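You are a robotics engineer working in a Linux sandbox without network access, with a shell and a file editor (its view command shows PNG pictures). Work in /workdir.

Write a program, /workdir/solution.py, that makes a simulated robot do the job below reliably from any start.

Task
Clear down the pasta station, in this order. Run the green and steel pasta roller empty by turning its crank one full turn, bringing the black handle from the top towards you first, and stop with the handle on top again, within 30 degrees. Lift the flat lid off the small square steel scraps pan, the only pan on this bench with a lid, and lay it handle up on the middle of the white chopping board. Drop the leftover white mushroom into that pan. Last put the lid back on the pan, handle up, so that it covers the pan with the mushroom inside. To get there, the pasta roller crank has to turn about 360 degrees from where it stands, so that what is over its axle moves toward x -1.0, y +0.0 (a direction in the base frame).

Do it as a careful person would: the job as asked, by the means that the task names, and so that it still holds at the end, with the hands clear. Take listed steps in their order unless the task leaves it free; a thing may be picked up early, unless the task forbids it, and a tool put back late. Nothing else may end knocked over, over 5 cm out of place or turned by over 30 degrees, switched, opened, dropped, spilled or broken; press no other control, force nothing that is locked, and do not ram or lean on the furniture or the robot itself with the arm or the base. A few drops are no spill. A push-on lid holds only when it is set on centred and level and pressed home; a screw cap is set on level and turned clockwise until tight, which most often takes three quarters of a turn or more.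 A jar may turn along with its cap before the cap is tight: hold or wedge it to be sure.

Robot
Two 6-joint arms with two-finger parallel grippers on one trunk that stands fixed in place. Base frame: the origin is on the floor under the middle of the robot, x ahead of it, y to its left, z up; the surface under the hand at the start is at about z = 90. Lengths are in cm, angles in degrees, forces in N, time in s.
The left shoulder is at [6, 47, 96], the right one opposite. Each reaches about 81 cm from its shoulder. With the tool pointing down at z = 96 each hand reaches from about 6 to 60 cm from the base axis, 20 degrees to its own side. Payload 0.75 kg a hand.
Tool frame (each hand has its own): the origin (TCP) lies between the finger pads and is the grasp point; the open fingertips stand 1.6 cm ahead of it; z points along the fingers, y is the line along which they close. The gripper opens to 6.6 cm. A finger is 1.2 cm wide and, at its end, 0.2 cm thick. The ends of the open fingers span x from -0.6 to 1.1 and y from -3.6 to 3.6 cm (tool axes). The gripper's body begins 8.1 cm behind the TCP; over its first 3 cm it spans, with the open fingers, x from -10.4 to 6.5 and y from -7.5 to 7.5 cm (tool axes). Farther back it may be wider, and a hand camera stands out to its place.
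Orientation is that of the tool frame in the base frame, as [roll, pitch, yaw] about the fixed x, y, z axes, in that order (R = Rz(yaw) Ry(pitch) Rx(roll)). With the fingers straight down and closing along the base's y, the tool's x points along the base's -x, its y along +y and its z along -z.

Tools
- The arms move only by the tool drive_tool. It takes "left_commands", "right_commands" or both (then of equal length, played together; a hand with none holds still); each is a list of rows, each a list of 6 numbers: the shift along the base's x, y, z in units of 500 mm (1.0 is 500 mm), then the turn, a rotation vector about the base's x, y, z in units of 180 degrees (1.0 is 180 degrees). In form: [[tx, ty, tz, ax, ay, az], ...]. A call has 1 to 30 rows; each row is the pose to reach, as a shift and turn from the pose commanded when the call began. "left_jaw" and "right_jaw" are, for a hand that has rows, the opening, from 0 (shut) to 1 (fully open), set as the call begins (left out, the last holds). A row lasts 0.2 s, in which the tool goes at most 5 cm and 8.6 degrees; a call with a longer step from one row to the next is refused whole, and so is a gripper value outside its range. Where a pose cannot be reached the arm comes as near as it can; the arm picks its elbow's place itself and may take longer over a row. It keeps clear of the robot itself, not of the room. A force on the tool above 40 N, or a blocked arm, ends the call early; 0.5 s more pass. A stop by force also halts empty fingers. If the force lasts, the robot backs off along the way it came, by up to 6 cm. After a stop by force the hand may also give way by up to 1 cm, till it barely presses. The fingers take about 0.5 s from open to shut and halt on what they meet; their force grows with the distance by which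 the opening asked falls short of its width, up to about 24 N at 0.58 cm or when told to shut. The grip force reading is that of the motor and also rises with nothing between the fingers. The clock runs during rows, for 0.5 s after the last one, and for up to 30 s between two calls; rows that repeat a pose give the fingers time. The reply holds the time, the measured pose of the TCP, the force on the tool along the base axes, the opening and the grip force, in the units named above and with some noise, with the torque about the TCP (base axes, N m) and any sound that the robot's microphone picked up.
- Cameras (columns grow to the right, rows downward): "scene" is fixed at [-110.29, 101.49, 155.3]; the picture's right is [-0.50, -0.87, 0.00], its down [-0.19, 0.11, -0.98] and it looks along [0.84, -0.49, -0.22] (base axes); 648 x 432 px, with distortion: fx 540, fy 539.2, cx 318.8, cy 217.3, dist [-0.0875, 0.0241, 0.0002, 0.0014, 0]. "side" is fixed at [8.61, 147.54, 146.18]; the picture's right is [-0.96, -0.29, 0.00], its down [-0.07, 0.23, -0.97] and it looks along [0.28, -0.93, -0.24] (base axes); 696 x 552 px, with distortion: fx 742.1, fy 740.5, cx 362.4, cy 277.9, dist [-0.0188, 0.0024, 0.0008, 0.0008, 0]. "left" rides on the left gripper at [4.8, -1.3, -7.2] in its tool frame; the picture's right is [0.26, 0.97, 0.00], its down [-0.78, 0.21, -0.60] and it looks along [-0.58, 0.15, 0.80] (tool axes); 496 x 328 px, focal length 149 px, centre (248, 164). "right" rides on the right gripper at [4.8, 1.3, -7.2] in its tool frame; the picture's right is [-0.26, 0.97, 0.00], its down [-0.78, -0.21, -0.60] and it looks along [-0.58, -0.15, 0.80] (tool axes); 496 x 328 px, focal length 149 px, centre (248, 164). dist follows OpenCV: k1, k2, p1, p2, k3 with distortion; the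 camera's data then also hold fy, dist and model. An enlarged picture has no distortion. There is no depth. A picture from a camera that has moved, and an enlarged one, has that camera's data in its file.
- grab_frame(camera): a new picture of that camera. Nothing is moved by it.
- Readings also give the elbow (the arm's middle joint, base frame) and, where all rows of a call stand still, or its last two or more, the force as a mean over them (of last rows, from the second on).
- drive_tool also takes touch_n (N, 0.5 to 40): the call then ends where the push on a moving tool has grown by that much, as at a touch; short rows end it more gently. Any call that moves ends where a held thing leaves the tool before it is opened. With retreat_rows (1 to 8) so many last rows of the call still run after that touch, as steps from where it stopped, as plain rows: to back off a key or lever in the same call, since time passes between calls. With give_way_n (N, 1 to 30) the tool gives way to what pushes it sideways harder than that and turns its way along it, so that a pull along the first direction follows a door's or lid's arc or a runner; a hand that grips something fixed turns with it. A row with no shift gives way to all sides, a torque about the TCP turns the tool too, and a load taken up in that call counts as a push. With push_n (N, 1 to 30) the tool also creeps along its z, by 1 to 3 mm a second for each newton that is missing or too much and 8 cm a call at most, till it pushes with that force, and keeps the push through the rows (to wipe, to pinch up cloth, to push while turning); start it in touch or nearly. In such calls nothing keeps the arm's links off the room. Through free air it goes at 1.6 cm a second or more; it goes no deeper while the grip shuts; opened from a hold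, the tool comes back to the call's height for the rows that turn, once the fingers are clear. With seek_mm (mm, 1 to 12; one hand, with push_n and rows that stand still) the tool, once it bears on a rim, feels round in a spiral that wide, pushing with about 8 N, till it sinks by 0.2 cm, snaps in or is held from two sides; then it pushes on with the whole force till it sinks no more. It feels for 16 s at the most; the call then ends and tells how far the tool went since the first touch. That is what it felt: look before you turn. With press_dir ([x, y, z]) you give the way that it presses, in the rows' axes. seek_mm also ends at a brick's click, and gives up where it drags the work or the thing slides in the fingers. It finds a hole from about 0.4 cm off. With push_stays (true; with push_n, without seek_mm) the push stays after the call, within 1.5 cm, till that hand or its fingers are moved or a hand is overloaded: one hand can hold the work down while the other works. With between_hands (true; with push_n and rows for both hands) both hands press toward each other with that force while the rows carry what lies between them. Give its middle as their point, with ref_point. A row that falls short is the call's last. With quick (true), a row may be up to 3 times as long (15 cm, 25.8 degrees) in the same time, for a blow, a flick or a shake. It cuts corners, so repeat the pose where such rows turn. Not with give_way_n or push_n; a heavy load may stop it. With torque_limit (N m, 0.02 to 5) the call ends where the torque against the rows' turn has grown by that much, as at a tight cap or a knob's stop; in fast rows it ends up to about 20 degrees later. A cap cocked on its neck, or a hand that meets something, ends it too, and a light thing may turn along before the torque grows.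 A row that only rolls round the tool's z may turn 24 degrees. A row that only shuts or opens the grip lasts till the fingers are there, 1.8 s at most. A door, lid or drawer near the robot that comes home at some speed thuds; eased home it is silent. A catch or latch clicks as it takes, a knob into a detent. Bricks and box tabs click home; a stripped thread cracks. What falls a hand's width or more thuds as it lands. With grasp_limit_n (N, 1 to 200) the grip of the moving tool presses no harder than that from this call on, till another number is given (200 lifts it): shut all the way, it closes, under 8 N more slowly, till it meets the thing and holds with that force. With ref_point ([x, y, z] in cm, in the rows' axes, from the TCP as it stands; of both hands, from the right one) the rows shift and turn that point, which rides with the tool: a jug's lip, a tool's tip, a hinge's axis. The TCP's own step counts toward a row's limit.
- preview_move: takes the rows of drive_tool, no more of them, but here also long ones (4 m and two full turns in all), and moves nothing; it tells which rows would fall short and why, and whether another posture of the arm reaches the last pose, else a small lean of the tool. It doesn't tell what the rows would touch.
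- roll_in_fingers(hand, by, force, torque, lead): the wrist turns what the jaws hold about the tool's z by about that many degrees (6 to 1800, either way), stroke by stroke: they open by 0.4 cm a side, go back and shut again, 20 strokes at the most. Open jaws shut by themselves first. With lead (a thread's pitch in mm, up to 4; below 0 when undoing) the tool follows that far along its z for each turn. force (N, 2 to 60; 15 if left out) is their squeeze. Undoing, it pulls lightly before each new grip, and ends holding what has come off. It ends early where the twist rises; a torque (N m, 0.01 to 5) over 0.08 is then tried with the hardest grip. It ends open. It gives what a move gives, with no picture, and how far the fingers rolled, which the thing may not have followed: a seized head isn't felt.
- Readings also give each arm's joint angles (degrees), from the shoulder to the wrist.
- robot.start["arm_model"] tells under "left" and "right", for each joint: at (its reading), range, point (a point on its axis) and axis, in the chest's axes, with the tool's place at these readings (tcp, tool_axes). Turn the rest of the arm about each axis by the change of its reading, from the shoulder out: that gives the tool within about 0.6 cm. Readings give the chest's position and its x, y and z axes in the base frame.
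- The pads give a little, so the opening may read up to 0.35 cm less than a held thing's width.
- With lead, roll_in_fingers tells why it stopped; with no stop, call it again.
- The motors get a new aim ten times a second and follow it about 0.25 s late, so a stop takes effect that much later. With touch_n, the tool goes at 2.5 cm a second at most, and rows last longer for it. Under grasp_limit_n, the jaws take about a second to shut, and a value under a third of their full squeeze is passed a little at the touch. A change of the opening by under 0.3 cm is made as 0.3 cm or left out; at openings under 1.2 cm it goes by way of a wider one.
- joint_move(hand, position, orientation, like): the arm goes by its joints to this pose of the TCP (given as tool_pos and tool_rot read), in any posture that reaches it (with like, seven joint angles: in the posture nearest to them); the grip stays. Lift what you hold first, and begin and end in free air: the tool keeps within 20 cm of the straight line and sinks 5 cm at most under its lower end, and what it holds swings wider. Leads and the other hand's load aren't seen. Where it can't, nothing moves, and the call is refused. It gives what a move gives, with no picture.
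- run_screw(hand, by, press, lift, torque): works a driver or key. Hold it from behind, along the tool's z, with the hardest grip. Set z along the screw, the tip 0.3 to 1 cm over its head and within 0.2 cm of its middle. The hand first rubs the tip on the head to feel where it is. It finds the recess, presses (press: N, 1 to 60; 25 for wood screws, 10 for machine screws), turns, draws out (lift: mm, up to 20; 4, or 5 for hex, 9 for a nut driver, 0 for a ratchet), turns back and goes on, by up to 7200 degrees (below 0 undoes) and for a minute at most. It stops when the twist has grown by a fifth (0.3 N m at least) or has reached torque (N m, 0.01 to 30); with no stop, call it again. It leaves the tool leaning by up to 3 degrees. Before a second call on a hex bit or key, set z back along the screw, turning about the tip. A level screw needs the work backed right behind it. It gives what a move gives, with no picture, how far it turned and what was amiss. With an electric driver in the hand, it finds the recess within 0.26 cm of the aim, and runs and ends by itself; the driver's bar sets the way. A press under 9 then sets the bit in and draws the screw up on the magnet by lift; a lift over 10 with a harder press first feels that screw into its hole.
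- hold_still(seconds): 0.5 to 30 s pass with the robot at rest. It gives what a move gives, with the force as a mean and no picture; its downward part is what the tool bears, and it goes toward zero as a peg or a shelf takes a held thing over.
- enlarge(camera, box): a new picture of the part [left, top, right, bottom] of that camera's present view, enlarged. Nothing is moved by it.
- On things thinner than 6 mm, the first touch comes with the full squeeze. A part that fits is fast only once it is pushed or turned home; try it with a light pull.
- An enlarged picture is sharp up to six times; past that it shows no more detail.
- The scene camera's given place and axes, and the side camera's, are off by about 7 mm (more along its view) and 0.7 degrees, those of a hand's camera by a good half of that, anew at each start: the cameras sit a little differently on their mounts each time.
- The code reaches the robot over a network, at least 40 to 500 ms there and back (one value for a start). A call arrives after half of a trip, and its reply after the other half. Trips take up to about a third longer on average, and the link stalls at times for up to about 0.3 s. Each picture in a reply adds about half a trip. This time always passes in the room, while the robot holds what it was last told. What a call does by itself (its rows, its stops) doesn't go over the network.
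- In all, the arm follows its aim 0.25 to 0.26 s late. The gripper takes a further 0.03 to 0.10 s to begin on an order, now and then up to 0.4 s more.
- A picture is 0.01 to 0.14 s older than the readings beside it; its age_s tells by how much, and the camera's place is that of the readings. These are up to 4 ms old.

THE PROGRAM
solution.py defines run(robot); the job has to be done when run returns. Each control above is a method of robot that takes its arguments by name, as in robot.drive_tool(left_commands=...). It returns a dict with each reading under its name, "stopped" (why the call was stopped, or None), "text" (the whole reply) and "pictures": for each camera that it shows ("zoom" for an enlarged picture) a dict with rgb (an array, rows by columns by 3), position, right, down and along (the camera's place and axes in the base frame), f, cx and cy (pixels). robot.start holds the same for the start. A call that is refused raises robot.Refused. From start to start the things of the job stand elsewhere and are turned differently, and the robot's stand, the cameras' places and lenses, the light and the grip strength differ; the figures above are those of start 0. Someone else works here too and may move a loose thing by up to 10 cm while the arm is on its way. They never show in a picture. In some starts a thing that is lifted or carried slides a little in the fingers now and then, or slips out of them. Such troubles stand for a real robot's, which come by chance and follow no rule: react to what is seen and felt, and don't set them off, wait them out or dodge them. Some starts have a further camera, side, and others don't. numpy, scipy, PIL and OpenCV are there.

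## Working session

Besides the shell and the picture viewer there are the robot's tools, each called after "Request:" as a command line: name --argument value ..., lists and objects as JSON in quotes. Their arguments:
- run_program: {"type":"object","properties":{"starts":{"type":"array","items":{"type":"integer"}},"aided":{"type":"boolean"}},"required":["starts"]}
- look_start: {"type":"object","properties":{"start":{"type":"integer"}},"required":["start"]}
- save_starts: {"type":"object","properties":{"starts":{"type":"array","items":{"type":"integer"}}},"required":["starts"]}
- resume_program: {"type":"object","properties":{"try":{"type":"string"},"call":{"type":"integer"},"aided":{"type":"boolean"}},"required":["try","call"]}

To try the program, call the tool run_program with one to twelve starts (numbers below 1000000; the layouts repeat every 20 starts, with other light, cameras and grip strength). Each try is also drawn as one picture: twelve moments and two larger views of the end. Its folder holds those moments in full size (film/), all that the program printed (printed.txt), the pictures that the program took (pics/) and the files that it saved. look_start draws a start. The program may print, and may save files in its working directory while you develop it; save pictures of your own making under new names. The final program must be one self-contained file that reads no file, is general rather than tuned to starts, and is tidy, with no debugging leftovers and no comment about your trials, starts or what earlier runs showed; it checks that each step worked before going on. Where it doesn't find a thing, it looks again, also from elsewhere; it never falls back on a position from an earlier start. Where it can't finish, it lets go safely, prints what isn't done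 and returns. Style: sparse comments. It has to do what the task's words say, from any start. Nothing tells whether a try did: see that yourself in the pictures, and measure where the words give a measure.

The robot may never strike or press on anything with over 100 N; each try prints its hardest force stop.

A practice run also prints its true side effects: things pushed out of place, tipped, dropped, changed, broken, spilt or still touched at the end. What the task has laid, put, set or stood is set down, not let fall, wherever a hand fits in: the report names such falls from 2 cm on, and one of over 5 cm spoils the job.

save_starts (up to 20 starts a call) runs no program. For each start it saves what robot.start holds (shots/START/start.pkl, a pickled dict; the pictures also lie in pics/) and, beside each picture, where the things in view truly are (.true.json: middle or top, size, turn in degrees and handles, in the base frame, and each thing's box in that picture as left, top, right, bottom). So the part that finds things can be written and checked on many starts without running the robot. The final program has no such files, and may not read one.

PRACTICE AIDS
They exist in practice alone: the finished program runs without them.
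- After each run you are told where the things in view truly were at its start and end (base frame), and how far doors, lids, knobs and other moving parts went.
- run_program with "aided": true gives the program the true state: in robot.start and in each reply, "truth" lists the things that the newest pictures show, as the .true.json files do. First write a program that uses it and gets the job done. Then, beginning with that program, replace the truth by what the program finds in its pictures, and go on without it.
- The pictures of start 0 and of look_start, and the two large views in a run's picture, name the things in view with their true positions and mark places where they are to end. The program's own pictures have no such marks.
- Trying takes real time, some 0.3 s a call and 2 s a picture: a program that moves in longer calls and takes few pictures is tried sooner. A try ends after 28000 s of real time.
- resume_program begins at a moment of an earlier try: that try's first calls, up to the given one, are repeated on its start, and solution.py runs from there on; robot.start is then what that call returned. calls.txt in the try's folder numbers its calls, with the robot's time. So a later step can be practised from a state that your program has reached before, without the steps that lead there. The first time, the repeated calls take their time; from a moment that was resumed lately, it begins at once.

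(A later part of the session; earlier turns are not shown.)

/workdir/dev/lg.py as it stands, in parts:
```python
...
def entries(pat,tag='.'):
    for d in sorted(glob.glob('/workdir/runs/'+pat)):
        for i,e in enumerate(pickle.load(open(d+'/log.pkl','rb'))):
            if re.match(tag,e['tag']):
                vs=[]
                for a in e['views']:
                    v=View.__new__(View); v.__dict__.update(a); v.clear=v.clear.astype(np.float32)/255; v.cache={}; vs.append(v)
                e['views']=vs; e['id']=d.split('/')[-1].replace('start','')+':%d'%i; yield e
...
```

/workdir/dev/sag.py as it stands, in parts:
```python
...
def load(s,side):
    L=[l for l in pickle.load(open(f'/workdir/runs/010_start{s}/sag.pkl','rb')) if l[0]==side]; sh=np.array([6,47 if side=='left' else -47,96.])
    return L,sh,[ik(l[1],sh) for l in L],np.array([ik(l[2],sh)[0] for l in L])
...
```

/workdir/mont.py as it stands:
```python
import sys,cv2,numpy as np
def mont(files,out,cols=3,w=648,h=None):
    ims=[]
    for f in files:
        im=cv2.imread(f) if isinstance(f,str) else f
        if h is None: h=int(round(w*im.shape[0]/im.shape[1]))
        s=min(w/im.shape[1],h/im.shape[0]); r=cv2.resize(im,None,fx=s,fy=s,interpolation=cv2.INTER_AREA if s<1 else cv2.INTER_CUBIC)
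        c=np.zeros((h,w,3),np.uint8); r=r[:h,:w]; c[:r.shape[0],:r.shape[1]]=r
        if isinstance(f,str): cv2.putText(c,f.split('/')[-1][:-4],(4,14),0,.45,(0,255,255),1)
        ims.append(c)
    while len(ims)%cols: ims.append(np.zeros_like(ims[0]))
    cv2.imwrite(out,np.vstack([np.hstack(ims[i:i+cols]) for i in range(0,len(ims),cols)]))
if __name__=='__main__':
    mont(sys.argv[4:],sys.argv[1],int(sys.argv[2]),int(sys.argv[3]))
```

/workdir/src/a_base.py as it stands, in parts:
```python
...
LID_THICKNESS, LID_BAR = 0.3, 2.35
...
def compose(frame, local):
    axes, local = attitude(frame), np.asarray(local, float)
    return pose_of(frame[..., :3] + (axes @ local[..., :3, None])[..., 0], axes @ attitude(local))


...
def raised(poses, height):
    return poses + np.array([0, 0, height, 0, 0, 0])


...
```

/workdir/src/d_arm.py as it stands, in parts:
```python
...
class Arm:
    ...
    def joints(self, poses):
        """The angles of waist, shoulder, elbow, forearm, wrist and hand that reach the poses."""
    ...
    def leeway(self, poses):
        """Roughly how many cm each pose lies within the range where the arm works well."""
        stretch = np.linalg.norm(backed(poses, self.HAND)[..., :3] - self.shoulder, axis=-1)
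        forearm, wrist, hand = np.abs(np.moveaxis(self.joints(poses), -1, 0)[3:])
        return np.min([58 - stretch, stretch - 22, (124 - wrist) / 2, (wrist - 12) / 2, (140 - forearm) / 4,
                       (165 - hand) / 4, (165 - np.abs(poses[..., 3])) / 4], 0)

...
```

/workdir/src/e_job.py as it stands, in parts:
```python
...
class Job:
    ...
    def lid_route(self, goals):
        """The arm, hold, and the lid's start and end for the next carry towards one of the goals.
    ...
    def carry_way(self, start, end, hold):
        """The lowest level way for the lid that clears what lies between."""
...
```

```bash
cd /workdir && cat src/e_job.py src/t_log.py; cat dev/lg.py dev/ls.py dev/v1.py
```

```text
# The room that each thing takes, as boxes in its own frame; the hands also keep out from behind the roller.
EXTENTS = {
    "roller": [([-6.5, -1.5, -12], [14, 23, 5.6]), ([13, -40, -12], [50, 0, 30])],
    "crank": [([-1.1, -8.5, 8.3], [1.1, 0, 10.5]), ([-0.7, -1.9, 0], [0.7, 0, 10])],
    "pan": [([-8.6, -8, -7], [8.6, 8, 0])],
    "lid": [([-8.7, -8, -0.3], [8.7, 8, 0]), ([-2.9, -0.4, 0], [2.9, 0.4, 2.8])],
    "board": [([-13, -18, -1.2], [13, 18, 0])],
    "mushroom": [([-2.3, -2.3, 0], [2.3, 2.3, 3.1])],
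}
LID_PLATE = grid([-8.7, -4, 0, 4, 8.7], [-8, -4, 0, 4, 8], -LID_THICKNESS)
# Places to look from: x, y, z, heading, lean. The first is where the hand waits.
LOOKOUTS = {
    "left": [(22, 34, 122, -10, 35), (26, 42, 124, 5, 55), (26, 26, 120, -20, 18), (30, 48, 122, -10, 20),
             (40, 30, 122, -60, 20)],
    "right": [(24, -27, 122, 25, 35), (32, -17, 122, 35, 25), (30, -20, 122, 0, 15)],
}
CARRY_HEIGHT = PAN_TOP + 2.5


def level(height):
    return np.zeros(6), [-200, -200, 0], [200, 200, height]


def leaning(x, y, z, heading, lean):
    return compose(np.array([x, y, z, heading, 0, 0], float), [0, 0, 0, 0, 0, -lean])


def rests_on_pan(lid):
    return lid[2] > PAN_TOP - 1 and not tilted(lid)


def lid_holds():
    """The ways to hold the lid's handle, as tool poses in the lid's frame, and how awkward each is."""
    roll, lean = grid(np.arange(-30, 31, 10), np.arange(10, 56, 9)).T
    axes = Rotation.from_euler("XY", np.c_[roll, -lean], degrees=True).as_matrix()
    holds = backed(pose_of(np.tile([0, 0, LID_BAR], (len(axes), 1)), axes), FINGERTIP - 1.3)
    fits = clearance(raised(holds, 50), gripper_hull(3.0), [level(50)]) > 0.4
    return holds[fits], (np.abs(roll) / 14 + np.abs(lean - 30) / 25)[fits]


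class Job:
    def __init__(self, robot):
        room = room_axes(View(robot.start["pictures"]["scene"]))
        self.arms = self.left, self.right = Arm(robot, "left", room), Arm(robot, "right", room)
        self.at, self.unopened, self.lid_end = {}, True, None

    def boxes(self, *left_out):
        return [level(BENCH - 1)] + [(pose, *box) for name, pose in self.at.items() if name not in left_out
                                     for box in EXTENTS[name]]

    def other(self, arm):
        return self.right if arm is self.left else self.left

    def wait(self, arm):
        arm.travel(leaning(*LOOKOUTS[arm.side][0]), self.boxes())

    def bring(self, arm, goal):
        """Takes one hand to the goal, with the other out of its way."""
        self.wait(self.other(arm))
        arm.travel(goal, self.boxes())

    def sight(self, name, arm):
        """Looks for a thing from where the hand is, and notes its place if it shows."""
        pose = spot(arm, name, self.at)
        if pose is None:
            return False
        pose[2] = {"pan": PAN_TOP, "board": BOARD_TOP}.get(name, pose[2])
        self.at[name] = pose
        if name == "roller":
            self.at["crank"] = pose
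        if name == "lid" and self.unopened and rests_on_pan(pose):
            self.at["pan"] = at_height(pose, PAN_TOP)
        return True

    def look_down(self, name, arm):
        x, y, z = self.at[name][:3]
        heading = np.degrees(np.arctan2(y - arm.shoulder[1], x - arm.shoulder[0]))
        views = np.array([backed(leaning(x, y, max(z, PAN_TOP), heading, lean), 16) for lean in range(15, 51, 5)])
        self.bring(arm, views[np.minimum(arm.leeway(views), 1).argmax()])
        return self.sight(name, arm)

    def seek(self, name, first):
        for arm in (first, self.other(first)):
            for lookout in LOOKOUTS[arm.side]:
                self.bring(arm, leaning(*lookout))
                if self.sight(name, arm):
                    return True
        return False

    def find(self, name, arm, from_above=False):
        if not (from_above and self.look_down(name, arm) or self.seek(name, arm)):
            raise Stuck(f"the {name} is nowhere to be seen")

    def approach(self, name, plan, distances):
        """Closes in on a thing, looking again on the way; plan() gives the arm and its grip."""
        for looks in [distances] * 3 + [distances[:1]] * 3:
            arm, grip = plan()
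            planned = self.at[name]
            hold = relative(planned, grip)
            for distance in looks:
                goal = backed(compose(self.at[name], hold), distance)
                if distance == looks[0]:
                    self.bring(arm, goal)
                else:
                    arm.settle(goal, 2.0)
                if not self.sight(name, arm):
                    self.find(name, arm)
                    break
                if np.abs((self.at[name] - planned) / [2.5, 2.5, 1.5, 20, 12, 12]).max() > 1:
                    break
            else:
                return arm, hold
        raise Stuck(f"the {name} does not stay in sight")

    def survey(self):
        for name in ("roller", "lid", "mushroom"):
            self.find(name, self.left)
        self.find("board", self.right)

    def crank_stroke(self, angle):
        """The best next stroke. The handle does not spin, so the hand turns along with it."""
        options = grid(np.arange(-10, 80, 5), np.minimum([25, 35, 45, 55, 65], 360 - angle),
                       [1, 0.75, 0.5], [12, 20], [1.2, 2.0])
        lean, arc, share, side, depth = options.T
        progress = np.linspace(0, 1, 9)[:, None]
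        turned, leans = np.radians(angle + progress * arc), lean + progress * arc * share
        poses = compose(self.at["roller"], np.stack(np.broadcast_arrays(
            -CRANK_RADIUS * np.sin(turned), -6.8, CRANK_RADIUS * np.cos(turned), -90, side, -leans), -1))
        poses[..., :3] += attitude(poses)[..., 2] * (FINGERTIP - depth)[:, None]
        hull = gripper_hull(2.6)
        gap = np.minimum(clearance(poses, hull, self.boxes("crank")),
                         clearance(poses, hull[hull[:, 2] > 4], [level(BENCH + 3)])).min(0)
        leeway = self.left.leeway(poses).min(0)
        merit = 4 * np.minimum(gap, 1.2) + 1.5 * np.minimum(leeway, 1.5) + 0.4 * np.minimum(leeway, 6)
        merit += arc / 30 - arc * (1 - share) / 25 + depth + side / 200 - np.maximum(leans[-1] - 85, 0) / 5
        best = np.argmax(merit - np.abs(leans[4] - 45) / 100)
        return poses[:, best], depth[best]

    def see_crank(self, near):
        """The crank's angle, as seen from just off its handle."""
        self.bring(self.left, backed(self.crank_stroke(min(near, 359))[0][0], 12))
        angle = crank_angle(self.left, self.at["roller"], near)
        if angle is None:
            raise Stuck("the crank's handle is nowhere to be seen")
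        self.at["crank"] = compose(self.at["roller"], [0, 0, 0, 0, 0, -angle])
        return angle

    def turn_crank(self):
        arm, angle = self.left, 0.0
        self.approach("roller", lambda: (arm, self.crank_stroke(0.0)[0][0]), (14, 7))
        for _ in range(30):
            stroke, depth = self.crank_stroke(angle)
            way, boxes = path([arm.aim, stroke[0]]), self.boxes("crank")
            arm.jaws(max([3.4] + [w for w in (4.5, 5.5) if clearance(way, gripper_hull(w), boxes).min() > 1.2]))
            arm.settle(stroke[0], 2.0)
            if arm.grip(1.3, 3.0):
                arm.follow(stroke)
            if arm.holding:
                x, _, z = relative(self.at["roller"], backed(arm.pose, depth - FINGERTIP))[:3]
                angle += wrapped(np.degrees(np.arctan2(-x, z)) - angle, 360)
                self.at["crank"] = compose(self.at["roller"], [0, 0, 0, 0, 0, -angle])
                arm.follow(arm.pose)
            if not arm.holding or angle > 352:
                arm.jaws(4.5)
                arm.follow(backed(arm.aim, 8))
                arm.jaws(FULL_OPENING)
                angle = self.see_crank(angle)
                if abs(angle - 360) < 15:
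                    return
        raise Stuck("the crank does not come round")

    def lid_route(self, goals):
        """The arm, hold, and the lid's start and end for the next carry towards one of the goals.

        Where no arm reaches both ends with ease, the lid changes hands on the board."""
        holds, awkward = lid_holds()
        rests = compose(self.at["board"], grid([-4, 0], [-11, -8, -5, 5, 8, 11], LID_THICKNESS, range(0, 180, 15), 0, 0))
        rests = rests[clearance(rests, LID_PLATE, self.boxes("lid", "board")[1:]) > 2.3]
        places = np.vstack([self.at["lid"], rests, goals])
        both_ways = np.array([places, compose(places, [0, 0, 0, 180, 0, 0])])
        grips = compose(both_ways[:, :, None], holds)
        lifted = grips + (CARRY_HEIGHT - places[:, 2])[:, None, None] * np.r_[UP, 0, 0, 0]
        cramped = np.minimum(clearance(grips, gripper_hull(3.0), self.boxes("lid", "board", "mushroom")[1:]) - 1.2, 0)
        leeway = np.array([np.minimum(arm.leeway(grips), arm.leeway(lifted)) for arm in self.arms])
        ease = np.minimum(leeway, 6) + 2 * np.minimum(leeway, 1) + 4 * cramped - awkward
        best = ease.max(1)
        first = np.minimum(best[:, :1], best)
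        onward = np.minimum(best[:, :, None], best[:, None, -len(goals):]).max((0, 2, 3)) - 3.0
        onward[0], onward[-len(goals):] = -np.inf, np.inf
        first = np.minimum(first, onward[:, None] + 0.01 * first) - 0.002 * apart(places, goals[0])[:, None]
        side, end, hold = np.unravel_index(first.argmax(), first.shape)
        if leeway[side, :, [0, end], hold].max(1).min() < -1.5:
            raise Stuck("the lid is out of reach")
        start, finish = (both_ways[ease[side, :, place, hold].argmax(), place] for place in (0, end))
        return self.arms[side], holds[hold], start, finish

    def plan_lid(self, goals):
        arm, hold, self.at["lid"], self.lid_end = self.lid_route(goals)
        return arm, compose(self.at["lid"], hold)

    def carry_way(self, start, end, hold):
        """The lowest level way for the lid that clears what lies between."""
        top = max(carried(start, LID_PLATE)[:, 2].max(), end[2] - LID_THICKNESS) + 2.5
        ends = np.array([np.r_[pose[:2], top, pose[3], 0, 0] for pose in (start, end)])
        way, boxes = np.vstack([ends[0], path(ends, 2.0, 4.0)]), self.boxes("lid", "board")
        ways = np.array([raised(way, rise) for rise in np.arange(0, max(CARRY_HEIGHT - top, 0) + 1, 1.0)])
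        gaps = np.minimum(clearance(ways, LID_PLATE, boxes), clearance(compose(ways, hold), gripper_hull(1), boxes))
        return ways[np.minimum(gaps.min(1), 1.2).argmax()]

    def carry_lid(self, arm, hold, end):
        """Lifts the lid and sets it down at the end; False if it left the fingers on the way."""
        way, self.unopened = self.carry_way(self.at["lid"], end, hold), False
        arm.follow(compose(way[0], hold), step=1.0)
        for _ in range(3):
            done = np.abs(compose(way, hold) - arm.aim).sum(1).argmin()
            if not arm.holding or arm.follow(compose(way[done:], hold)):
                break
        if arm.holding:
            hold = held_lid(arm, hold)
            arm.settle(compose(raised(end, 1.2), hold))
        if arm.holding:
            arm.follow(compose(raised(end, -0.3), hold), step=0.5)
        self.at["lid"] = end if arm.holding else np.r_[arm.aim[:2], BOARD_TOP, arm.aim[3], 0, 0]
        return arm.holding

    def move_lid(self, goals):
        """Takes the lid one leg of its way; returns the arm if it has set the lid down at a goal."""
        before = self.at["lid"]
        arm, hold = self.approach("lid", lambda: self.plan_lid(goals), (13, 5))
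        end = self.lid_end
        arrives = apart(end, goals[0]) < 0.1
        if apart(before, end) < 4 and apart(before, self.at["lid"]) < 1.5:
            end = end + (self.at["lid"] - before) * [1, 1, 0, 0, 0, 0]
        arm.jaws(3.2)
        arm.settle(compose(self.at["lid"], hold))
        set_down = arm.grip(0.25, 1.2) and self.carry_lid(arm, hold, end)
        arm.jaws(3.2)
        arm.follow(raised(backed(arm.aim, 2), 2), backed(arm.aim, 13))
        arm.jaws(FULL_OPENING)
        if not set_down:
            self.find("lid", arm, from_above=True)
        return arm if set_down and arrives else None

    def lid_to_board(self):
        for _ in range(9):
            if self.move_lid(compose(self.at["board"], grid(0, 0, LID_THICKNESS, range(0, 180, 15), 0, 0))):
                self.find("board", self.right)
                self.find("lid", self.right)
                if apart(self.at["lid"], self.at["board"]) < 2 and not tilted(self.at["lid"]):
                    return
        raise Stuck("the lid does not come to lie on the middle of the board")

    def plan_mushroom(self):
        headings = compose(self.at["mushroom"], grid(0, 0, CAP_MIDDLE, range(-180, 180, 15), 0, 0))
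        leans = grid(0, 0, 0, 0, 0, [20, 0, -10, -20, -30, -40])
        grips = backed(compose(headings[:, None], leans), FINGERTIP - 0.9)
        way = np.array([backed(grips, distance) for distance in (0, 4, 10)])
        gap = clearance(way, gripper_hull(FULL_OPENING), self.boxes("mushroom", "board")[1:]).min(0)
        merits = np.array([np.minimum(arm.leeway(way).min(0), 6) + 2 * min(arm.leeway(self.drop_pose(arm)), 0)
                           for arm in self.arms])
        merits += 3 * np.minimum(gap, 2.5) - np.abs(leans[:, 5] + 20) / 15
        merits -= np.abs(self.left.joints(grips)[..., 5]) / 90
        side, heading, lean = np.unravel_index(merits.argmax(), merits.shape)
        return self.arms[side], grips[heading, lean]

    def drop_pose(self, arm):
        """A low and easy pose in the pan for a hand with the mushroom."""
        options = grid(0, 0, np.arange(-3.5, 2.1, 0.5), range(-165, 165, 15), range(-30, 31, 15), range(-45, 1, 15))
        poses = compose(self.at["pan"] * [1, 1, 1, 0, 0, 0], options)
        walls = [(self.at["pan"], *wall) for wall in PAN.blocks] + self.boxes("pan", "mushroom", "board")
        gap = clearance(poses, gripper_hull(5.6), walls)
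        leeway = np.minimum(arm.leeway(poses), arm.leeway(raised(poses, 7)))
        merit = 4 * np.minimum(gap, 2.2) + np.minimum(leeway, 4) + np.minimum(leeway, 1) - options[:, 2]
        return poses[np.argmax(merit - np.abs(poses - arm.aim)[:, 3:].sum(1) / 25)]

    def take_mushroom(self):
        arm, hold = self.approach("mushroom", self.plan_mushroom, (13, 4))
        grip = compose(self.at["mushroom"], hold)
        arm.settle(backed(grip, 1.5))
        arm.settle(grip)
        if not arm.grip(2.0, 5.2, force=5):  # fingertips that bear on the bench stall in so light a grip
            arm.follow(raised(arm.pose, 0.3))
            arm.grip(2.0, 5.2, force=5)
        return arm, grip

    def bring_into_pan(self, arm):
        for _ in range(4):
            drop, planned = self.drop_pose(arm), self.at["pan"]
            arm.follow(at_height(arm.aim, PAN_TOP + 5), at_height(drop, PAN_TOP + 5.5), step=1.5)
            if not arm.holding:
                return
            if not self.sight("pan", arm):
                self.find("pan", arm, from_above=True)
            elif apart(planned, self.at["pan"]) < 3:
                arm.settle(self.drop_pose(arm), 1.5)
                return
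        raise Stuck("the pan does not stay in sight")

    def mushroom_to_pan(self):
        for _ in range(7):
            arm, grip = self.take_mushroom()
            try:
                if arm.holding:
                    self.bring_into_pan(arm)
            except Stuck:
                arm.travel(grip, self.boxes("mushroom"))
                raise
            self.at["mushroom"] = np.r_[arm.aim[:2], BENCH, 0, 0, 0]
            arm.jaws(5.7)
            arm.follow(at_height(arm.aim, PAN_TOP + 6), step=1.5)
            arm.jaws(FULL_OPENING)
            self.find("pan", arm, from_above=True)
            if not self.sight("mushroom", arm):
                self.seek("mushroom", arm)
            if (np.abs(relative(self.at["pan"], self.at["mushroom"])[:2]) < 7).all():
                return
        raise Stuck("the mushroom does not get into the pan")

    def lid_to_pan(self):
        for _ in range(9):
            arm, _, start, end = self.lid_route(raised(self.at["pan"], LID_THICKNESS)[None])
            if rests_on_pan(end) and not rests_on_pan(start):  # seen by the same arm, its errors cancel
                if not self.look_down("pan", arm) and not tilted(start):
                    self.find("pan", arm)
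            arm = self.move_lid(raised(self.at["pan"], LID_THICKNESS)[None])
            if arm:
                self.find("lid", arm, from_above=True)
                lid, pan = self.at["lid"], self.at["pan"]
                if rests_on_pan(lid) and apart(lid, pan) + abs(wrapped(lid[3] - pan[3], 180)) / 10 < 0.9:
                    return
        raise Stuck("the lid does not come to cover the pan")

    def stand_clear(self):
        for arm in self.arms:
            if arm.width < FULL_OPENING - 0.3:
                arm.jaws(min(arm.width + 2, FULL_OPENING))
                arm.follow(backed(arm.aim, 8))
                arm.jaws(FULL_OPENING)
            self.wait(arm)


def run(robot):
    job = Job(robot)
    steps = [("look over the bench", job.survey), ("turn the crank", job.turn_crank),
             ("lay the lid on the board", job.lid_to_board), ("put the mushroom in the pan", job.mushroom_to_pan),
             ("cover the pan", job.lid_to_pan)]
    try:
        while steps:
            steps[0][1]()
            steps.pop(0)
    except (Stuck, robot.Refused) as trouble:
        print(f"Not done: {'; '.join(name for name, _ in steps)} ({trouble}).")
    try:
        job.stand_clear()
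    except (Stuck, robot.Refused) as trouble:
        print(f"Not done: stand clear ({trouble}).")


# ---- dev: logging
import pickle, time
VERBOSE=False; LOG=[]; TRUTH={}; MOVES=[]
NAMES={'roller':'pasta roller crank','lid':'sixth-size lid','pan':'sixth-size pan','board':'white prep board','mushroom':'mushroom'}
def true_pose(name):
    t=TRUTH.get(NAMES[name])
    if t is None: return None
    if name=='roller': return np.r_[t['pivot'],0,0,0]
    z={'lid':t['foot_top_z'][0]+.3,'pan':t['foot_top_z'][1],'board':t['foot_top_z'][1],'mushroom':t['foot_top_z'][0]}[name]
    return np.r_[t['centre'][:2],z,0 if name=='mushroom' else wrapped(t['yaw']-90*(name=='board'),180),0,0]
class Spy:
    def __init__(s,r): s.r=r; s.start=r.start; s.Refused=r.Refused; s.note(r.start)
    def note(s,r):
        for t in r.get('truth') or []:
            old=TRUTH.get(t['name'])
            if old and (VERBOSE or t['name']!='mushroom' or max(t['centre'][2],old['centre'][2])<92) and t['name'] in('mushroom','sixth-size pan','white prep board') and np.abs(np.subtract(old['centre'],t['centre'])).max()>.7: print('  *',t['name'][-8:],old['centre'],'>',t['centre'])
            TRUTH[t['name']]=t
        if r.get('stopped'): print('  STOP',r.get('clock'),r['stopped'][:90])
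        if 'heard' in r.get('text','') or 'sound' in r.get('text',''): print('  SOUND',[l for l in r['text'].split('\n') if 'heard' in l or 'sound' in l])
        return r
    def __getattr__(s,k): return lambda **kw: s.note(getattr(s.r,k)(**kw))
def keep(tag,arm,views,at,**more):
    LOG.append(dict(tag=tag,side=arm.side,views=[{**v.__dict__,'cache':{},'clear':(v.clear*255).astype(np.uint8)} for v in views],tool=arm.pose,width=arm.width,at=dict(at),true={n:true_pose(n) for n in NAMES},raw={n:TRUTH.get(k) for n,k in NAMES.items()},clock=arm.reading['clock'],**more))
_run=run
def run(robot):
    try: _run(Spy(robot))
    finally: pickle.dump(LOG,open('log.pkl','wb'))
_route=Job.lid_route
def lid_route(self,goals):
    t=time.time(); r=_route(self,goals); a=r[0]
    if VERBOSE: print('route',a.side,r[1][3:].round(),r[2].round(1)[:4],r[3].round(1)[:4],'lee %.1f %.1f'%(a.leeway(compose(r[2],r[1])),a.leeway(compose(r[3],r[1]))),'%.1fs'%(time.time()-t))
    return r
Job.lid_route=lid_route

_spot,_closer,_look,_crank,_held=spot,Arm.closer,Arm.look,crank_angle,held_lid
SEEN=[]
def look(self): v=_look(self); SEEN[:]=[v]; return v
def closer(self,view,points): z=_closer(self,view,points); SEEN.append(z); return z
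Arm.look,Arm.closer=look,closer
def spot(arm,name,at):
    t0=time.process_time(); p=_spot(arm,name,at); t=true_pose(name); keep(name,arm,SEEN,at,found=p,zeros=arm.zeros,mount=arm.mount)
    if p is None: print(' ',len(LOG)-1,name,arm.side[0],'not seen')
    elif t is not None:
        err=p-t; err[3]=wrapped(err[3],180)
        if np.abs(err[:3]).max()>1.5 or abs(err[3])>4 or tilted(p) or len(SEEN)>2: print(' ',len(LOG)-1,name,arm.side[0],'err',err.round(1),len(SEEN))
    elif name in at and (apart(p,at[name])>2.5 or tilted(p)) or len(SEEN)>2: print(' ',len(LOG)-1,name,arm.side[0],'now',p.round(1),len(SEEN))
    return p
def crank_angle(arm,roller,near):
    a=_crank(arm,roller,near); keep('crank',arm,SEEN,{'roller':roller},near=near,found=a)
    if a is None or abs(a-near)>6 or near<340: print('  crank',round(near),a)
    return a
def held_lid(arm,hold):
    h=_held(arm,hold); keep('held',arm,SEEN,{},hold=hold,found=h); d=relative(hold,h)
    if h is hold or np.abs(d[:3]).max()>1 or np.abs(d[3:]).max()>6: print(' ',len(LOG)-1,'held',arm.width,d.round(1))
    return h

_grip=Arm.grip
def grip(self,least,most,force=200):
    ok=_grip(self,least,most,force)
    if not ok: print('  grip failed',self.side,least,self.width,self.reading['clock'])
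    if force<10 and VERBOSE:
        v=self.placed(self.robot.enlarge(camera=self.side,box=[165,70,331,180])['pictures']['zoom']); keep('mgrip',self,[v],{})
    return ok
Arm.grip=grip
import pickle,sys,glob,re,time
sys.path.insert(0,'/workdir')
from mont import mont
exec(''.join(open('/workdir/src/'+f).read() for f in('a_base.py','b_view.py','c_things.py','d_arm.py','e_job.py')))
np.set_printoptions(suppress=True,linewidth=200,precision=2)
def entries(pat,tag='.'):
    for d in sorted(glob.glob('/workdir/runs/'+pat)):
        for i,e in enumerate(pickle.load(open(d+'/log.pkl','rb'))):
            if re.match(tag,e['tag']):
                vs=[]
                for a in e['views']:
                    v=View.__new__(View); v.__dict__.update(a); v.clear=v.clear.astype(np.float32)/255; v.cache={}; vs.append(v)
                e['views']=vs; e['id']=d.split('/')[-1].replace('start','')+':%d'%i; yield e
def draw(view,shape=None,pose=None,s=1,im=None,col=(0,0,255),text=None):
    if im is None: im=cv2.resize(view.rgb[:,:,::-1].copy(),None,fx=s,fy=s,interpolation=cv2.INTER_CUBIC)
    if shape is not None and pose is not None:
        P=shape.outline(.8,attitude(pose).T@(view.position-pose[:3]))[0]
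        for u,v in (view.project(carried(pose,P))+.5)*s-.5: cv2.circle(im,(int(u*16),int(v*16)),14,col,-1,cv2.LINE_AA,4)
    if text: cv2.putText(im,text,(4,im.shape[0]-6),0,.5,(0,255,255),1)
    return im
from lg import *
for e in entries(sys.argv[1],sys.argv[2] if len(sys.argv)>2 else '.'):
    f=e.get('found'); t=e['true'].get(e['tag'])
    print(e['id'].split(':')[1],e['tag'],e['side'][0],round(e['clock']),'w',e['width'],'tool',e['tool'].round(0).astype(int).tolist(),None if f is None else np.round(f,1).tolist(),'' if t is None else t[:4].round(1).tolist())
from lg import *
pat,tag,k=sys.argv[1],sys.argv[2],int(sys.argv[3])
E=list(entries(pat,tag))[slice(*eval(sys.argv[4]))] if len(sys.argv)>4 else list(entries(pat,tag))
print(len(E))
mont([draw(e['views'][min(k,len(e['views'])-1)],text=e['id']+' '+e['tag']+' '+e['side']) for e in E[:20]],'/workdir/my/a.png',4,490)
```

```bash
cd /workdir/dev && python ls.py 019_start33; cat ../runs/019_start33/printed.txt; ls ../runs/019_start33; python v1.py 019_start33 . 0 "(18,26)"
```

```text
0 roller l 8 w 6.59 tool [22, 33, 123, -7, -4, -39] [57.9, 50.5, 101.7, 0.0, 0.0, -0.0] 
1 lid l 8 w 6.59 tool [22, 33, 123, -7, -4, -39] [48.2, 18.8, 96.9, 0.2, 0.0, -0.0] 
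2 mushroom l 8 w 6.59 tool [22, 33, 123, -7, -4, -39] [41.3, 36.4, 90.0, 0.0, 0.0, 0.0] 
3 board r 4 w 6.59 tool [24, -27, 121, 22, 15, -29] [46.7, -10.2, 91.2, -0.3, -0.0, -0.0] 
4 roller l 22 w 6.59 tool [51, 39, 121, -90, 20, -35] [58.4, 51.3, 101.6, -0.5, -0.0, 0.0] 
5 roller l 27 w 6.59 tool [55, 42, 116, -90, 20, -35] [58.3, 51.3, 101.5, -0.9, -0.0, 0.0] 
6 crank l 132 w 6.55 tool [51, 40, 118, -91, 19, -45] 361.2 
7 lid l 139 w 6.55 tool [37, 17, 107, -9, 7, -55] [48.4, 19.0, 96.8, 0.0, 0.0, -0.0] 
8 lid l 143 w 6.55 tool [44, 18, 102, -8, 7, -56] [47.9, 19.0, 97.0, 0.8, 0.0, -0.0] 
9 held l 163 w 0.7 tool [43, -5, 101, -88, -54, -12] [-0.3, -0.2, 2.9, -9.1, 6.3, -52.4] 
10 lid r 188 w 6.59 tool [43, -13, 104, 89, 38, -1] [42.4, -4.8, 91.0, 88.1, 0.0, -0.0] 
11 lid r 192 w 6.59 tool [42, -8, 97, 88, 37, -1] [42.4, -5.1, 91.2, 87.3, -0.0, -0.0] 
12 held r 212 w 0.55 tool [46, -10, 96, 0, -1, -37] [0.1, -0.0, 2.5, -0.7, 0.5, -38.2] 
13 board r 225 w 6.55 tool [24, -27, 122, 21, 14, -32] [46.4, -9.7, 91.2, -0.2, -0.0, -0.0] 
14 lid r 225 w 6.55 tool [24, -27, 122, 21, 14, -32] [47.6, -10.4, 91.1, -0.9, -0.0, -0.0] 
15 mushroom l 233 w 6.59 tool [37, 38, 104, -14, -4, -19] [41.1, 36.8, 90.0, 0.0, 0.0, 0.0] 
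16 mushroom l 240 w 6.59 tool [40, 37, 96, -14, -4, -19] [40.9, 36.8, 90.0, 0.0, 0.0, 0.0] 
17 pan l 254 w 4.18 tool [48, 19, 102, -15, 1, -15] [48.1, 19.1, 96.5, -0.2, 0.0, 0.0] 
18 pan l 266 w 6.59 tool [45, 21, 112, -33, -7, -13] [48.1, 19.1, 96.5, 0.5, 0.0, -0.0] 
19 mushroom l 266 w 6.59 tool [45, 21, 112, -33, -7, -13] [48.6, 19.2, 90.0, 0.0, 0.0, 0.0] 
20 lid r 277 w 6.55 tool [37, -10, 101, 0, -1, -55] [47.3, -10.4, 91.3, -0.5, -0.0, 0.0] 
21 lid r 281 w 6.55 tool [43, -10, 97, 0, -1, -55] [47.3, -10.5, 91.4, -0.5, 0.0, 0.0] 
22 held r 298 w 0.7 tool [45, -8, 96, 30, 35, -46] [-0.4, 0.0, 2.5, 0.4, 0.1, -55.1] 
23 pan l 323 w 6.59 tool [44, 21, 112, -33, -8, -13] [48.0, 19.2, 96.5, 0.5, 0.0, -0.0] 
24 lid l 330 w 6.59 tool [39, 6, 101, -66, -52, -20] [44.2, -8.1, 91.6, -134.1, -0.0, 0.0] 
25 lid r 341 w 6.59 tool [40, -15, 109, 12, -21, -57] [57.1, -13.4, 92.4, -2.2, -0.1, 33.7] 
  24 lid l now [  44.2   -8.1   91.6 -134.1   -0.     0. ] 2
  25 lid r now [ 57.1 -13.4  92.4  -2.2  -0.1  33.7] 2
Not done: cover the pan (the lid is out of reach).
calls.txt
film
film.png
log.pkl
pics
printed.txt
solution.py
8
```

View /workdir/my/a.png

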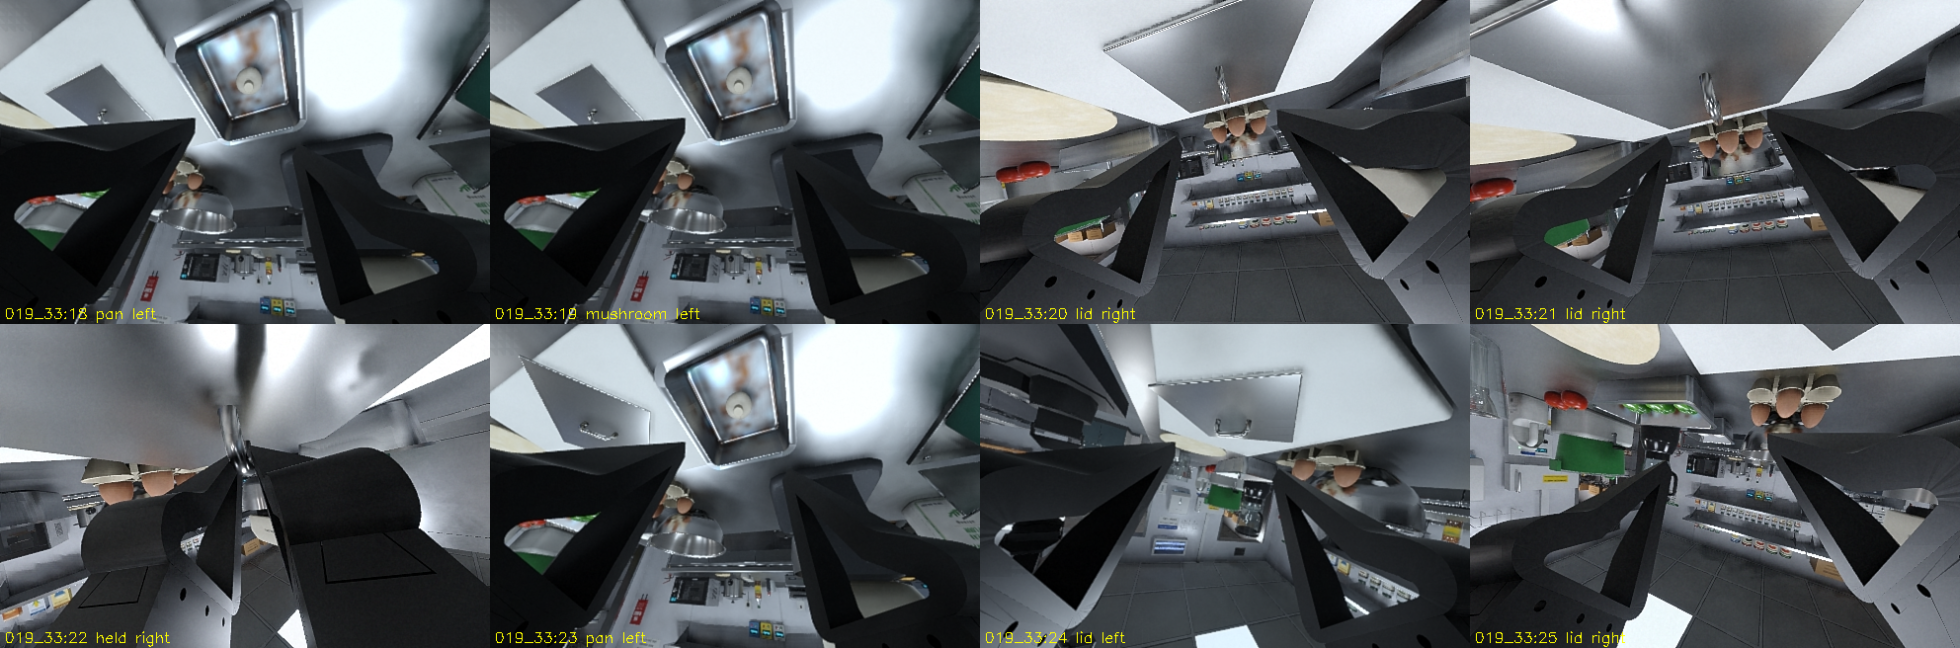

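```bash
cd /workdir && tail -42 runs/019_start33/calls.txt | cut -c1-260
```

```text
133 266.3 s drive_tool
134 266.6 s grab_frame
135 267.9 s enlarge
136 268.6 s grab_frame
137 269.2 s enlarge
138 273.4 s drive_tool
139 276.8 s drive_tool
140 277.1 s grab_frame
141 278.4 s enlarge
142 280.7 s drive_tool
143 281.0 s grab_frame
144 282.2 s enlarge
145 284.2 s drive_tool
146 286.2 s drive_tool
147 287.4 s drive_tool
148 288.9 s drive_tool
149 290.6 s drive_tool
150 295.4 s drive_tool
151 296.6 s drive_tool
152 298.3 s drive_tool
153 298.6 s grab_frame
154 300.2 s drive_tool
155 301.5 s drive_tool
156 302.7 s drive_tool
157 303.9 s drive_tool
158 304.9 s drive_tool
159 306.6 s drive_tool
160 309.8 s drive_tool
161 311.4 s drive_tool
162 316.1 s drive_tool
163 319.9 s drive_tool
164 323.3 s drive_tool
165 323.6 s grab_frame
166 324.9 s enlarge
167 330.1 s drive_tool
168 330.4 s grab_frame
169 331.5 s enlarge
170 337.7 s drive_tool
171 340.9 s drive_tool
172 341.2 s grab_frame
173 342.7 s enlarge
174 346.6 s drive_tool
```

View /workdir/runs/019_start33/film.png

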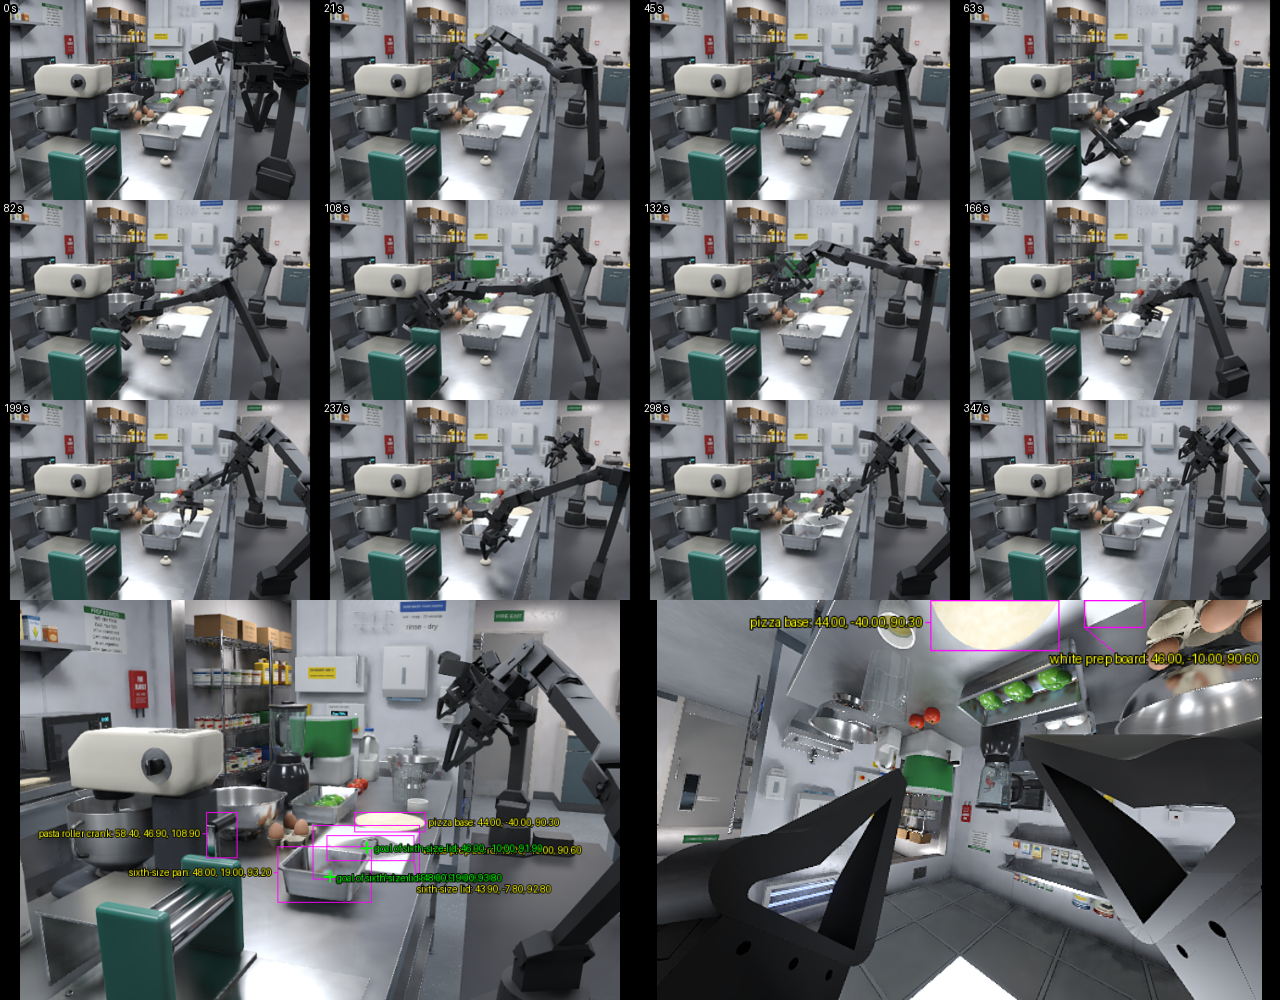

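```bash
cd /workdir && cat > solution.py <<'E'
def run(robot):
    print(robot.start["text"])
    r=robot.drive_tool(right_commands=[[0]*6]*2)
    print(r["text"][:600])
E
```

```text
(no output)
```

Request:
resume_program --try "019_start33" --call 150

```text
start 33: the program ran to its end; ended at 297 s after 1 calls; force stops 0; side effects: pan lid is still touched; picture: runs/020_start33/film.png
truly, at the start (base frame, cm): pasta roller crank middle [58.5, 46.9, 108.9], turned to 0.0 degrees (shut 0.0, open 360.0); sixth-size lid middle [48.0, 19.0, 98.1], turned 0.0 degrees; white prep board middle [46.0, -10.0, 90.6], turned 90.0 degrees; mushroom middle [41.5, 36.7, 91.5], turned -103.0 degrees; sixth-size pan middle [48.0, 19.0, 93.2], turned 0.0 degrees; ramekin of garlic oil middle [37.0, -58.0, 92.0], turned 0.0 degrees; pizza base middle [44.0, -40.0, 90.3], turned 0.0 degrees; measuring jug middle [43.0, -70.0, 97.2], turned 90.0 degrees; washed lettuce heart middle [67.3, -45.1, 92.4], turned 15.0 degrees; third-size pan middle [67.0, -45.0, 93.2], turned 90.0 degrees; washed lettuce heart middle [66.9, -54.1, 92.4], turned 0.0 degrees; front pasta roll middle [54.3, 62.0, 101.5], turned to 0.0 degrees (shut 0.0, open 360.0)
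truly, at the end (base frame, cm): pasta roller crank middle [58.4, 46.9, 108.9], turned to 360.7 degrees (shut 0.0, open 360.0); sixth-size lid middle [45.1, -8.8, 94.6], turned -137.0 degrees; white prep board middle [46.0, -10.0, 90.6], turned 90.0 degrees; mushroom middle [48.4, 19.1, 91.9], turned -99.0 degrees; sixth-size pan middle [48.0, 19.0, 93.2], turned 0.0 degrees; egg middle [64.2, -11.0, 93.9], turned 40.0 degrees; egg tray middle [67.0, -11.0, 91.4], turned 0.0 degrees; egg middle [69.7, -5.5, 93.8], turned 79.0 degrees; egg middle [69.8, -16.5, 93.9], turned 0.0 degrees; pizza base middle [44.0, -40.0, 90.3], turned 0.0 degrees; steel mixing bowl middle [83.0, -10.0, 96.2], turned 0.0 degrees; third-size pan middle [67.0, -45.0, 93.2], turned 90.0 degrees; washed lettuce heart middle [67.3, -45.1, 92.4], turned 15.0 degrees
truly, parts that move: pasta roller crank turns from 0 (shut) to 360 (open) degrees: 0 at the start, -0.4 to 360.7 on the way, 360.7 at the end; front pasta roll turns from 0 (shut) to 360 (open) degrees: 0 at the start, -360.7 to 0.4 on the way, -360.7 at the end; stand mixer speed dial turns from 0 (shut) to 120 (open) degrees: 0 at the start, 0 to 0 on the way, 0 at the end; back pasta roll turns from 0 (shut) to 360 (open) degrees: 0 at the start, -0.4 to 360.7 on the way, 360.7 at the end; stand mixer head turns from 0 (shut) to 50 (open) degrees: 0 at the start, 0 to 0 on the way, 0 at the end; stand mixer beater turns from 0 (shut) to 180 (open) degrees: 0 at the start, 0 to 0 on the way, 0 at the end; bakery bench fourth drawer slides from 0 (shut) to 361 (open) mm: 0 at the start, 0 to 0 on the way, 0 at the end
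clock: 295.4
left_tool_pos: [21.74, 34.12, 121.13]
left_tool_rot: [179.4, 31.4, 168.6]
left_wrist_force: [6.4, -5.6, 9.2]
left_moment: [-0.27, -0.09, -0.21]
left_width: 6.59
left_finger_force: 0.0
left_joint angles: [63.6, -37.9, 0.0, 98.3, -25.0, 98.8, 43.8]
left_elbow: [-0.1, 59.3, 123.29]
right_tool_pos: [43.69, -6.98, 96.06]
right_tool_rot: [-174.4, 55.8, -128.2]
right_wrist_force: [9.2, 15.0, -8.0]
right_moment: [-0.25, -0.06, -0.25]
right_width: 0.7
right_finger_force: 33.2
right_joint angles: [47.5, 14.5, 0.0, 108.5, -61.1, 2.3, 58.7]
right_elbow: [15.01, -37.2, 123.59]
right joints allow a turn about the tool's z of: [170.0, -230.0]
chest position: [-0.01, -0.01, 96.0]
chest axes: [[1.0, 0.0, 0.0], [0.0, 1.0, 0.0], [0.0, 0.0, 1.0]]
clock: 296.6
left_tool_pos: [21.74, 34.12, 121.13]
left_tool_rot: [179.4, 31.4, 168.6]
left_wrist_force: [6.7, -5.5, 10.3]
left_mean force: [6.21, -5.97, 9.84]
left_moment: [-0.27, -0.1, -0.22]
left_width: 6.59
left_finger_force: 0.0
left_joint angles: [63.6, -37.9, 0.0, 98.3, -25.0, 98.8, 43.8]
left_elbow: [-0.1, 59.3, 123.29]
right_tool_pos: [43.69, -6.98, 96.06]
right_tool_rot: [-174.5, 55.8, -128.3]
right_wrist_force: [9.2, 13.6, -7.5]
right_mean force: [9.31, 14.09, -7.49]
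right_moment: [-0.31, -0.06, -0.27]
right_width: 0.7
right_finger_force: 33.3
right_joint angles: [47.5, 14.5, 0.0, 1
```

```bash
cd /workdir && cat > solution.py <<'E'
def run(robot):
    print([l for l in robot.start["text"].split("\n") if not l.startswith(("left","chest"))], robot.start["stopped"], list(robot.start))
E
cd dev && cat > t9.py <<'E'
from lg import *
E=list(entries('019_start33'))
class R: start=pickle.load(open('/workdir/shots/13/start.pkl','rb'))
j=Job(R); e=E[21]; j.at=dict(e['at']); j.at['lid']=e['found']
r=j.lid_route(raised(j.at['pan'],LID_THICKNESS)[None]); print(r[0].side,r[1:])
e=E[20]; j.at=dict(e['at'])
r=j.lid_route(raised(j.at['pan'],LID_THICKNESS)[None]); print(r[0].side,r[1:])
a,hold,s,en=r
way=j.carry_way(s,en,hold); P=compose(way,hold)
print(np.c_[P,a.joints(P),a.leeway(P)].round(1))
E
python t9.py
```

```text
right (array([ -0.25,   0.  ,   2.52,   0.  ,   0.  , -55.  ]), array([ 47.29, -10.48,  91.42,  -0.52,   0.  ,   0.  ]), array([ 42.39,  -4.7 ,  91.5 , 104.78,   0.  ,   0.  ]))
right (array([ -0.25,   0.  ,   2.52,   0.  ,   0.  , -55.  ]), array([ 47.58, -10.38,  91.08,  -0.9 ,  -0.  ,  -0.  ]), array([ 42.39,  -4.7 ,  91.5 , 104.78,   0.  ,   0.  ]))
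[[ 47.3 -10.4  96.2  -0.5  -0.7 -55.   55.9  55.3 -81.1 -64.9  49.2  95.6  12. ]
 [ 47.1 -10.2  96.2   1.7   2.5 -55.   55.4  56.7 -83.5 -66.1  45.2  94.6  12.8]
 [ 47.  -10.   96.2   4.    5.7 -54.8  54.8  58.1 -85.7 -67.3  41.2  93.4  13.6]
 [ 46.8  -9.8  96.2   6.3   8.9 -54.5  54.1  59.4 -87.7 -68.4  37.2  92.   12.6]
 [ 46.6  -9.6  96.2   8.6  12.  -54.1  53.3  60.5 -89.5 -69.4  33.1  90.5  10.5]
 [ 46.4  -9.4  96.2  11.   15.2 -53.5  52.4  61.5 -91.1 -70.3  28.9  88.7   8.5]
 [ 46.2  -9.2  96.2  13.4  18.3 -52.8  51.5  62.4 -92.4 -70.8  24.8  86.6   6.4]
 [ 46.   -9.   96.2  16.   21.4 -52.   50.4  63.2 -93.6 -70.9  20.6  83.9   4.3]
 [ 45.8  -8.8  96.2  18.6  24.5 -50.9  49.3  63.8 -94.5 -70.   16.4  80.3   2.2]
 [ 45.7  -8.6  96.2  21.4  27.5 -49.7  48.1  64.3 -95.3 -67.2  12.2  74.7   0.1]
 [ 45.5  -8.4  96.2  24.3  30.5 -48.3  46.9  64.6 -95.7 -59.7   8.2  64.5  -1.9]
 [ 45.3  -8.2  96.2  27.4  33.4 -46.6  45.7  64.7 -96.  -37.    4.8  38.9  -3.6]
 [ 45.1  -8.   96.2  30.8  36.2 -44.7  44.4  64.8 -96.   19.9   4.  -20.8  -4. ]
 [ 44.9  -7.8  96.2  34.3  38.9 -42.6  43.2  64.6 -95.8  54.3   6.9 -58.   -2.6]
 [ 44.7  -7.6  96.2  38.2  41.4 -40.1  41.9  64.3 -95.3  65.1  10.8 -71.7  -0.6]
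 [ 44.6  -7.4  96.2  42.3  43.9 -37.3  40.7  63.9 -94.6  69.   14.9 -78.4   1.5]
 [ 44.4  -7.2  96.2  46.8  46.2 -34.1  39.6  63.2 -93.7  70.4  19.1 -82.5   3.6]
 [ 44.2  -7.   96.2  51.7  48.3 -30.5  38.5  62.5 -92.6  70.7  23.3 -85.5   5.7]
 [ 44.   -6.8  96.2  57.   50.1 -26.5  37.5  61.6 -91.2  70.3  27.5 -87.7   7.7]
 [ 43.9  -6.6  96.2  62.6  51.7 -22.1  36.6  60.6 -89.6  69.5  31.6 -89.6   9.8]
 [ 43.7  -6.4  96.2  68.7  53.1 -17.3  35.8  59.5 -87.8  68.6  35.7 -91.2  11.9]
 [ 43.5  -6.2  96.2  75.1  54.1 -12.2  35.1  58.2 -85.9  67.5  39.8 -92.6  13.6]
 [ 43.3  -6.   96.2  81.7  54.7  -6.8  34.5  56.8 -83.7  66.3  43.8 -93.8  12.8]
 [ 43.2  -5.8  96.2  88.5  55.   -1.3  33.9  55.4 -81.2  65.1  47.8 -94.9  12. ]
 [ 43.   -5.6  96.2  95.3  54.9   4.3  33.5  53.8 -78.6  63.9  51.8 -95.9  11.1]
 [ 42.8  -5.4  96.2 102.   54.4   9.8  33.2  52.1 -75.8  62.7  55.8 -96.8  10.2]
 [ 42.6  -5.2  96.2 108.5  53.6  15.1  33.   50.3 -72.8  61.5  59.7 -97.6   9.2]
 [ 42.5  -4.9  96.2 114.7  52.4  20.   32.8  48.4 -69.6  60.4  63.6 -98.4   8.2]]
```

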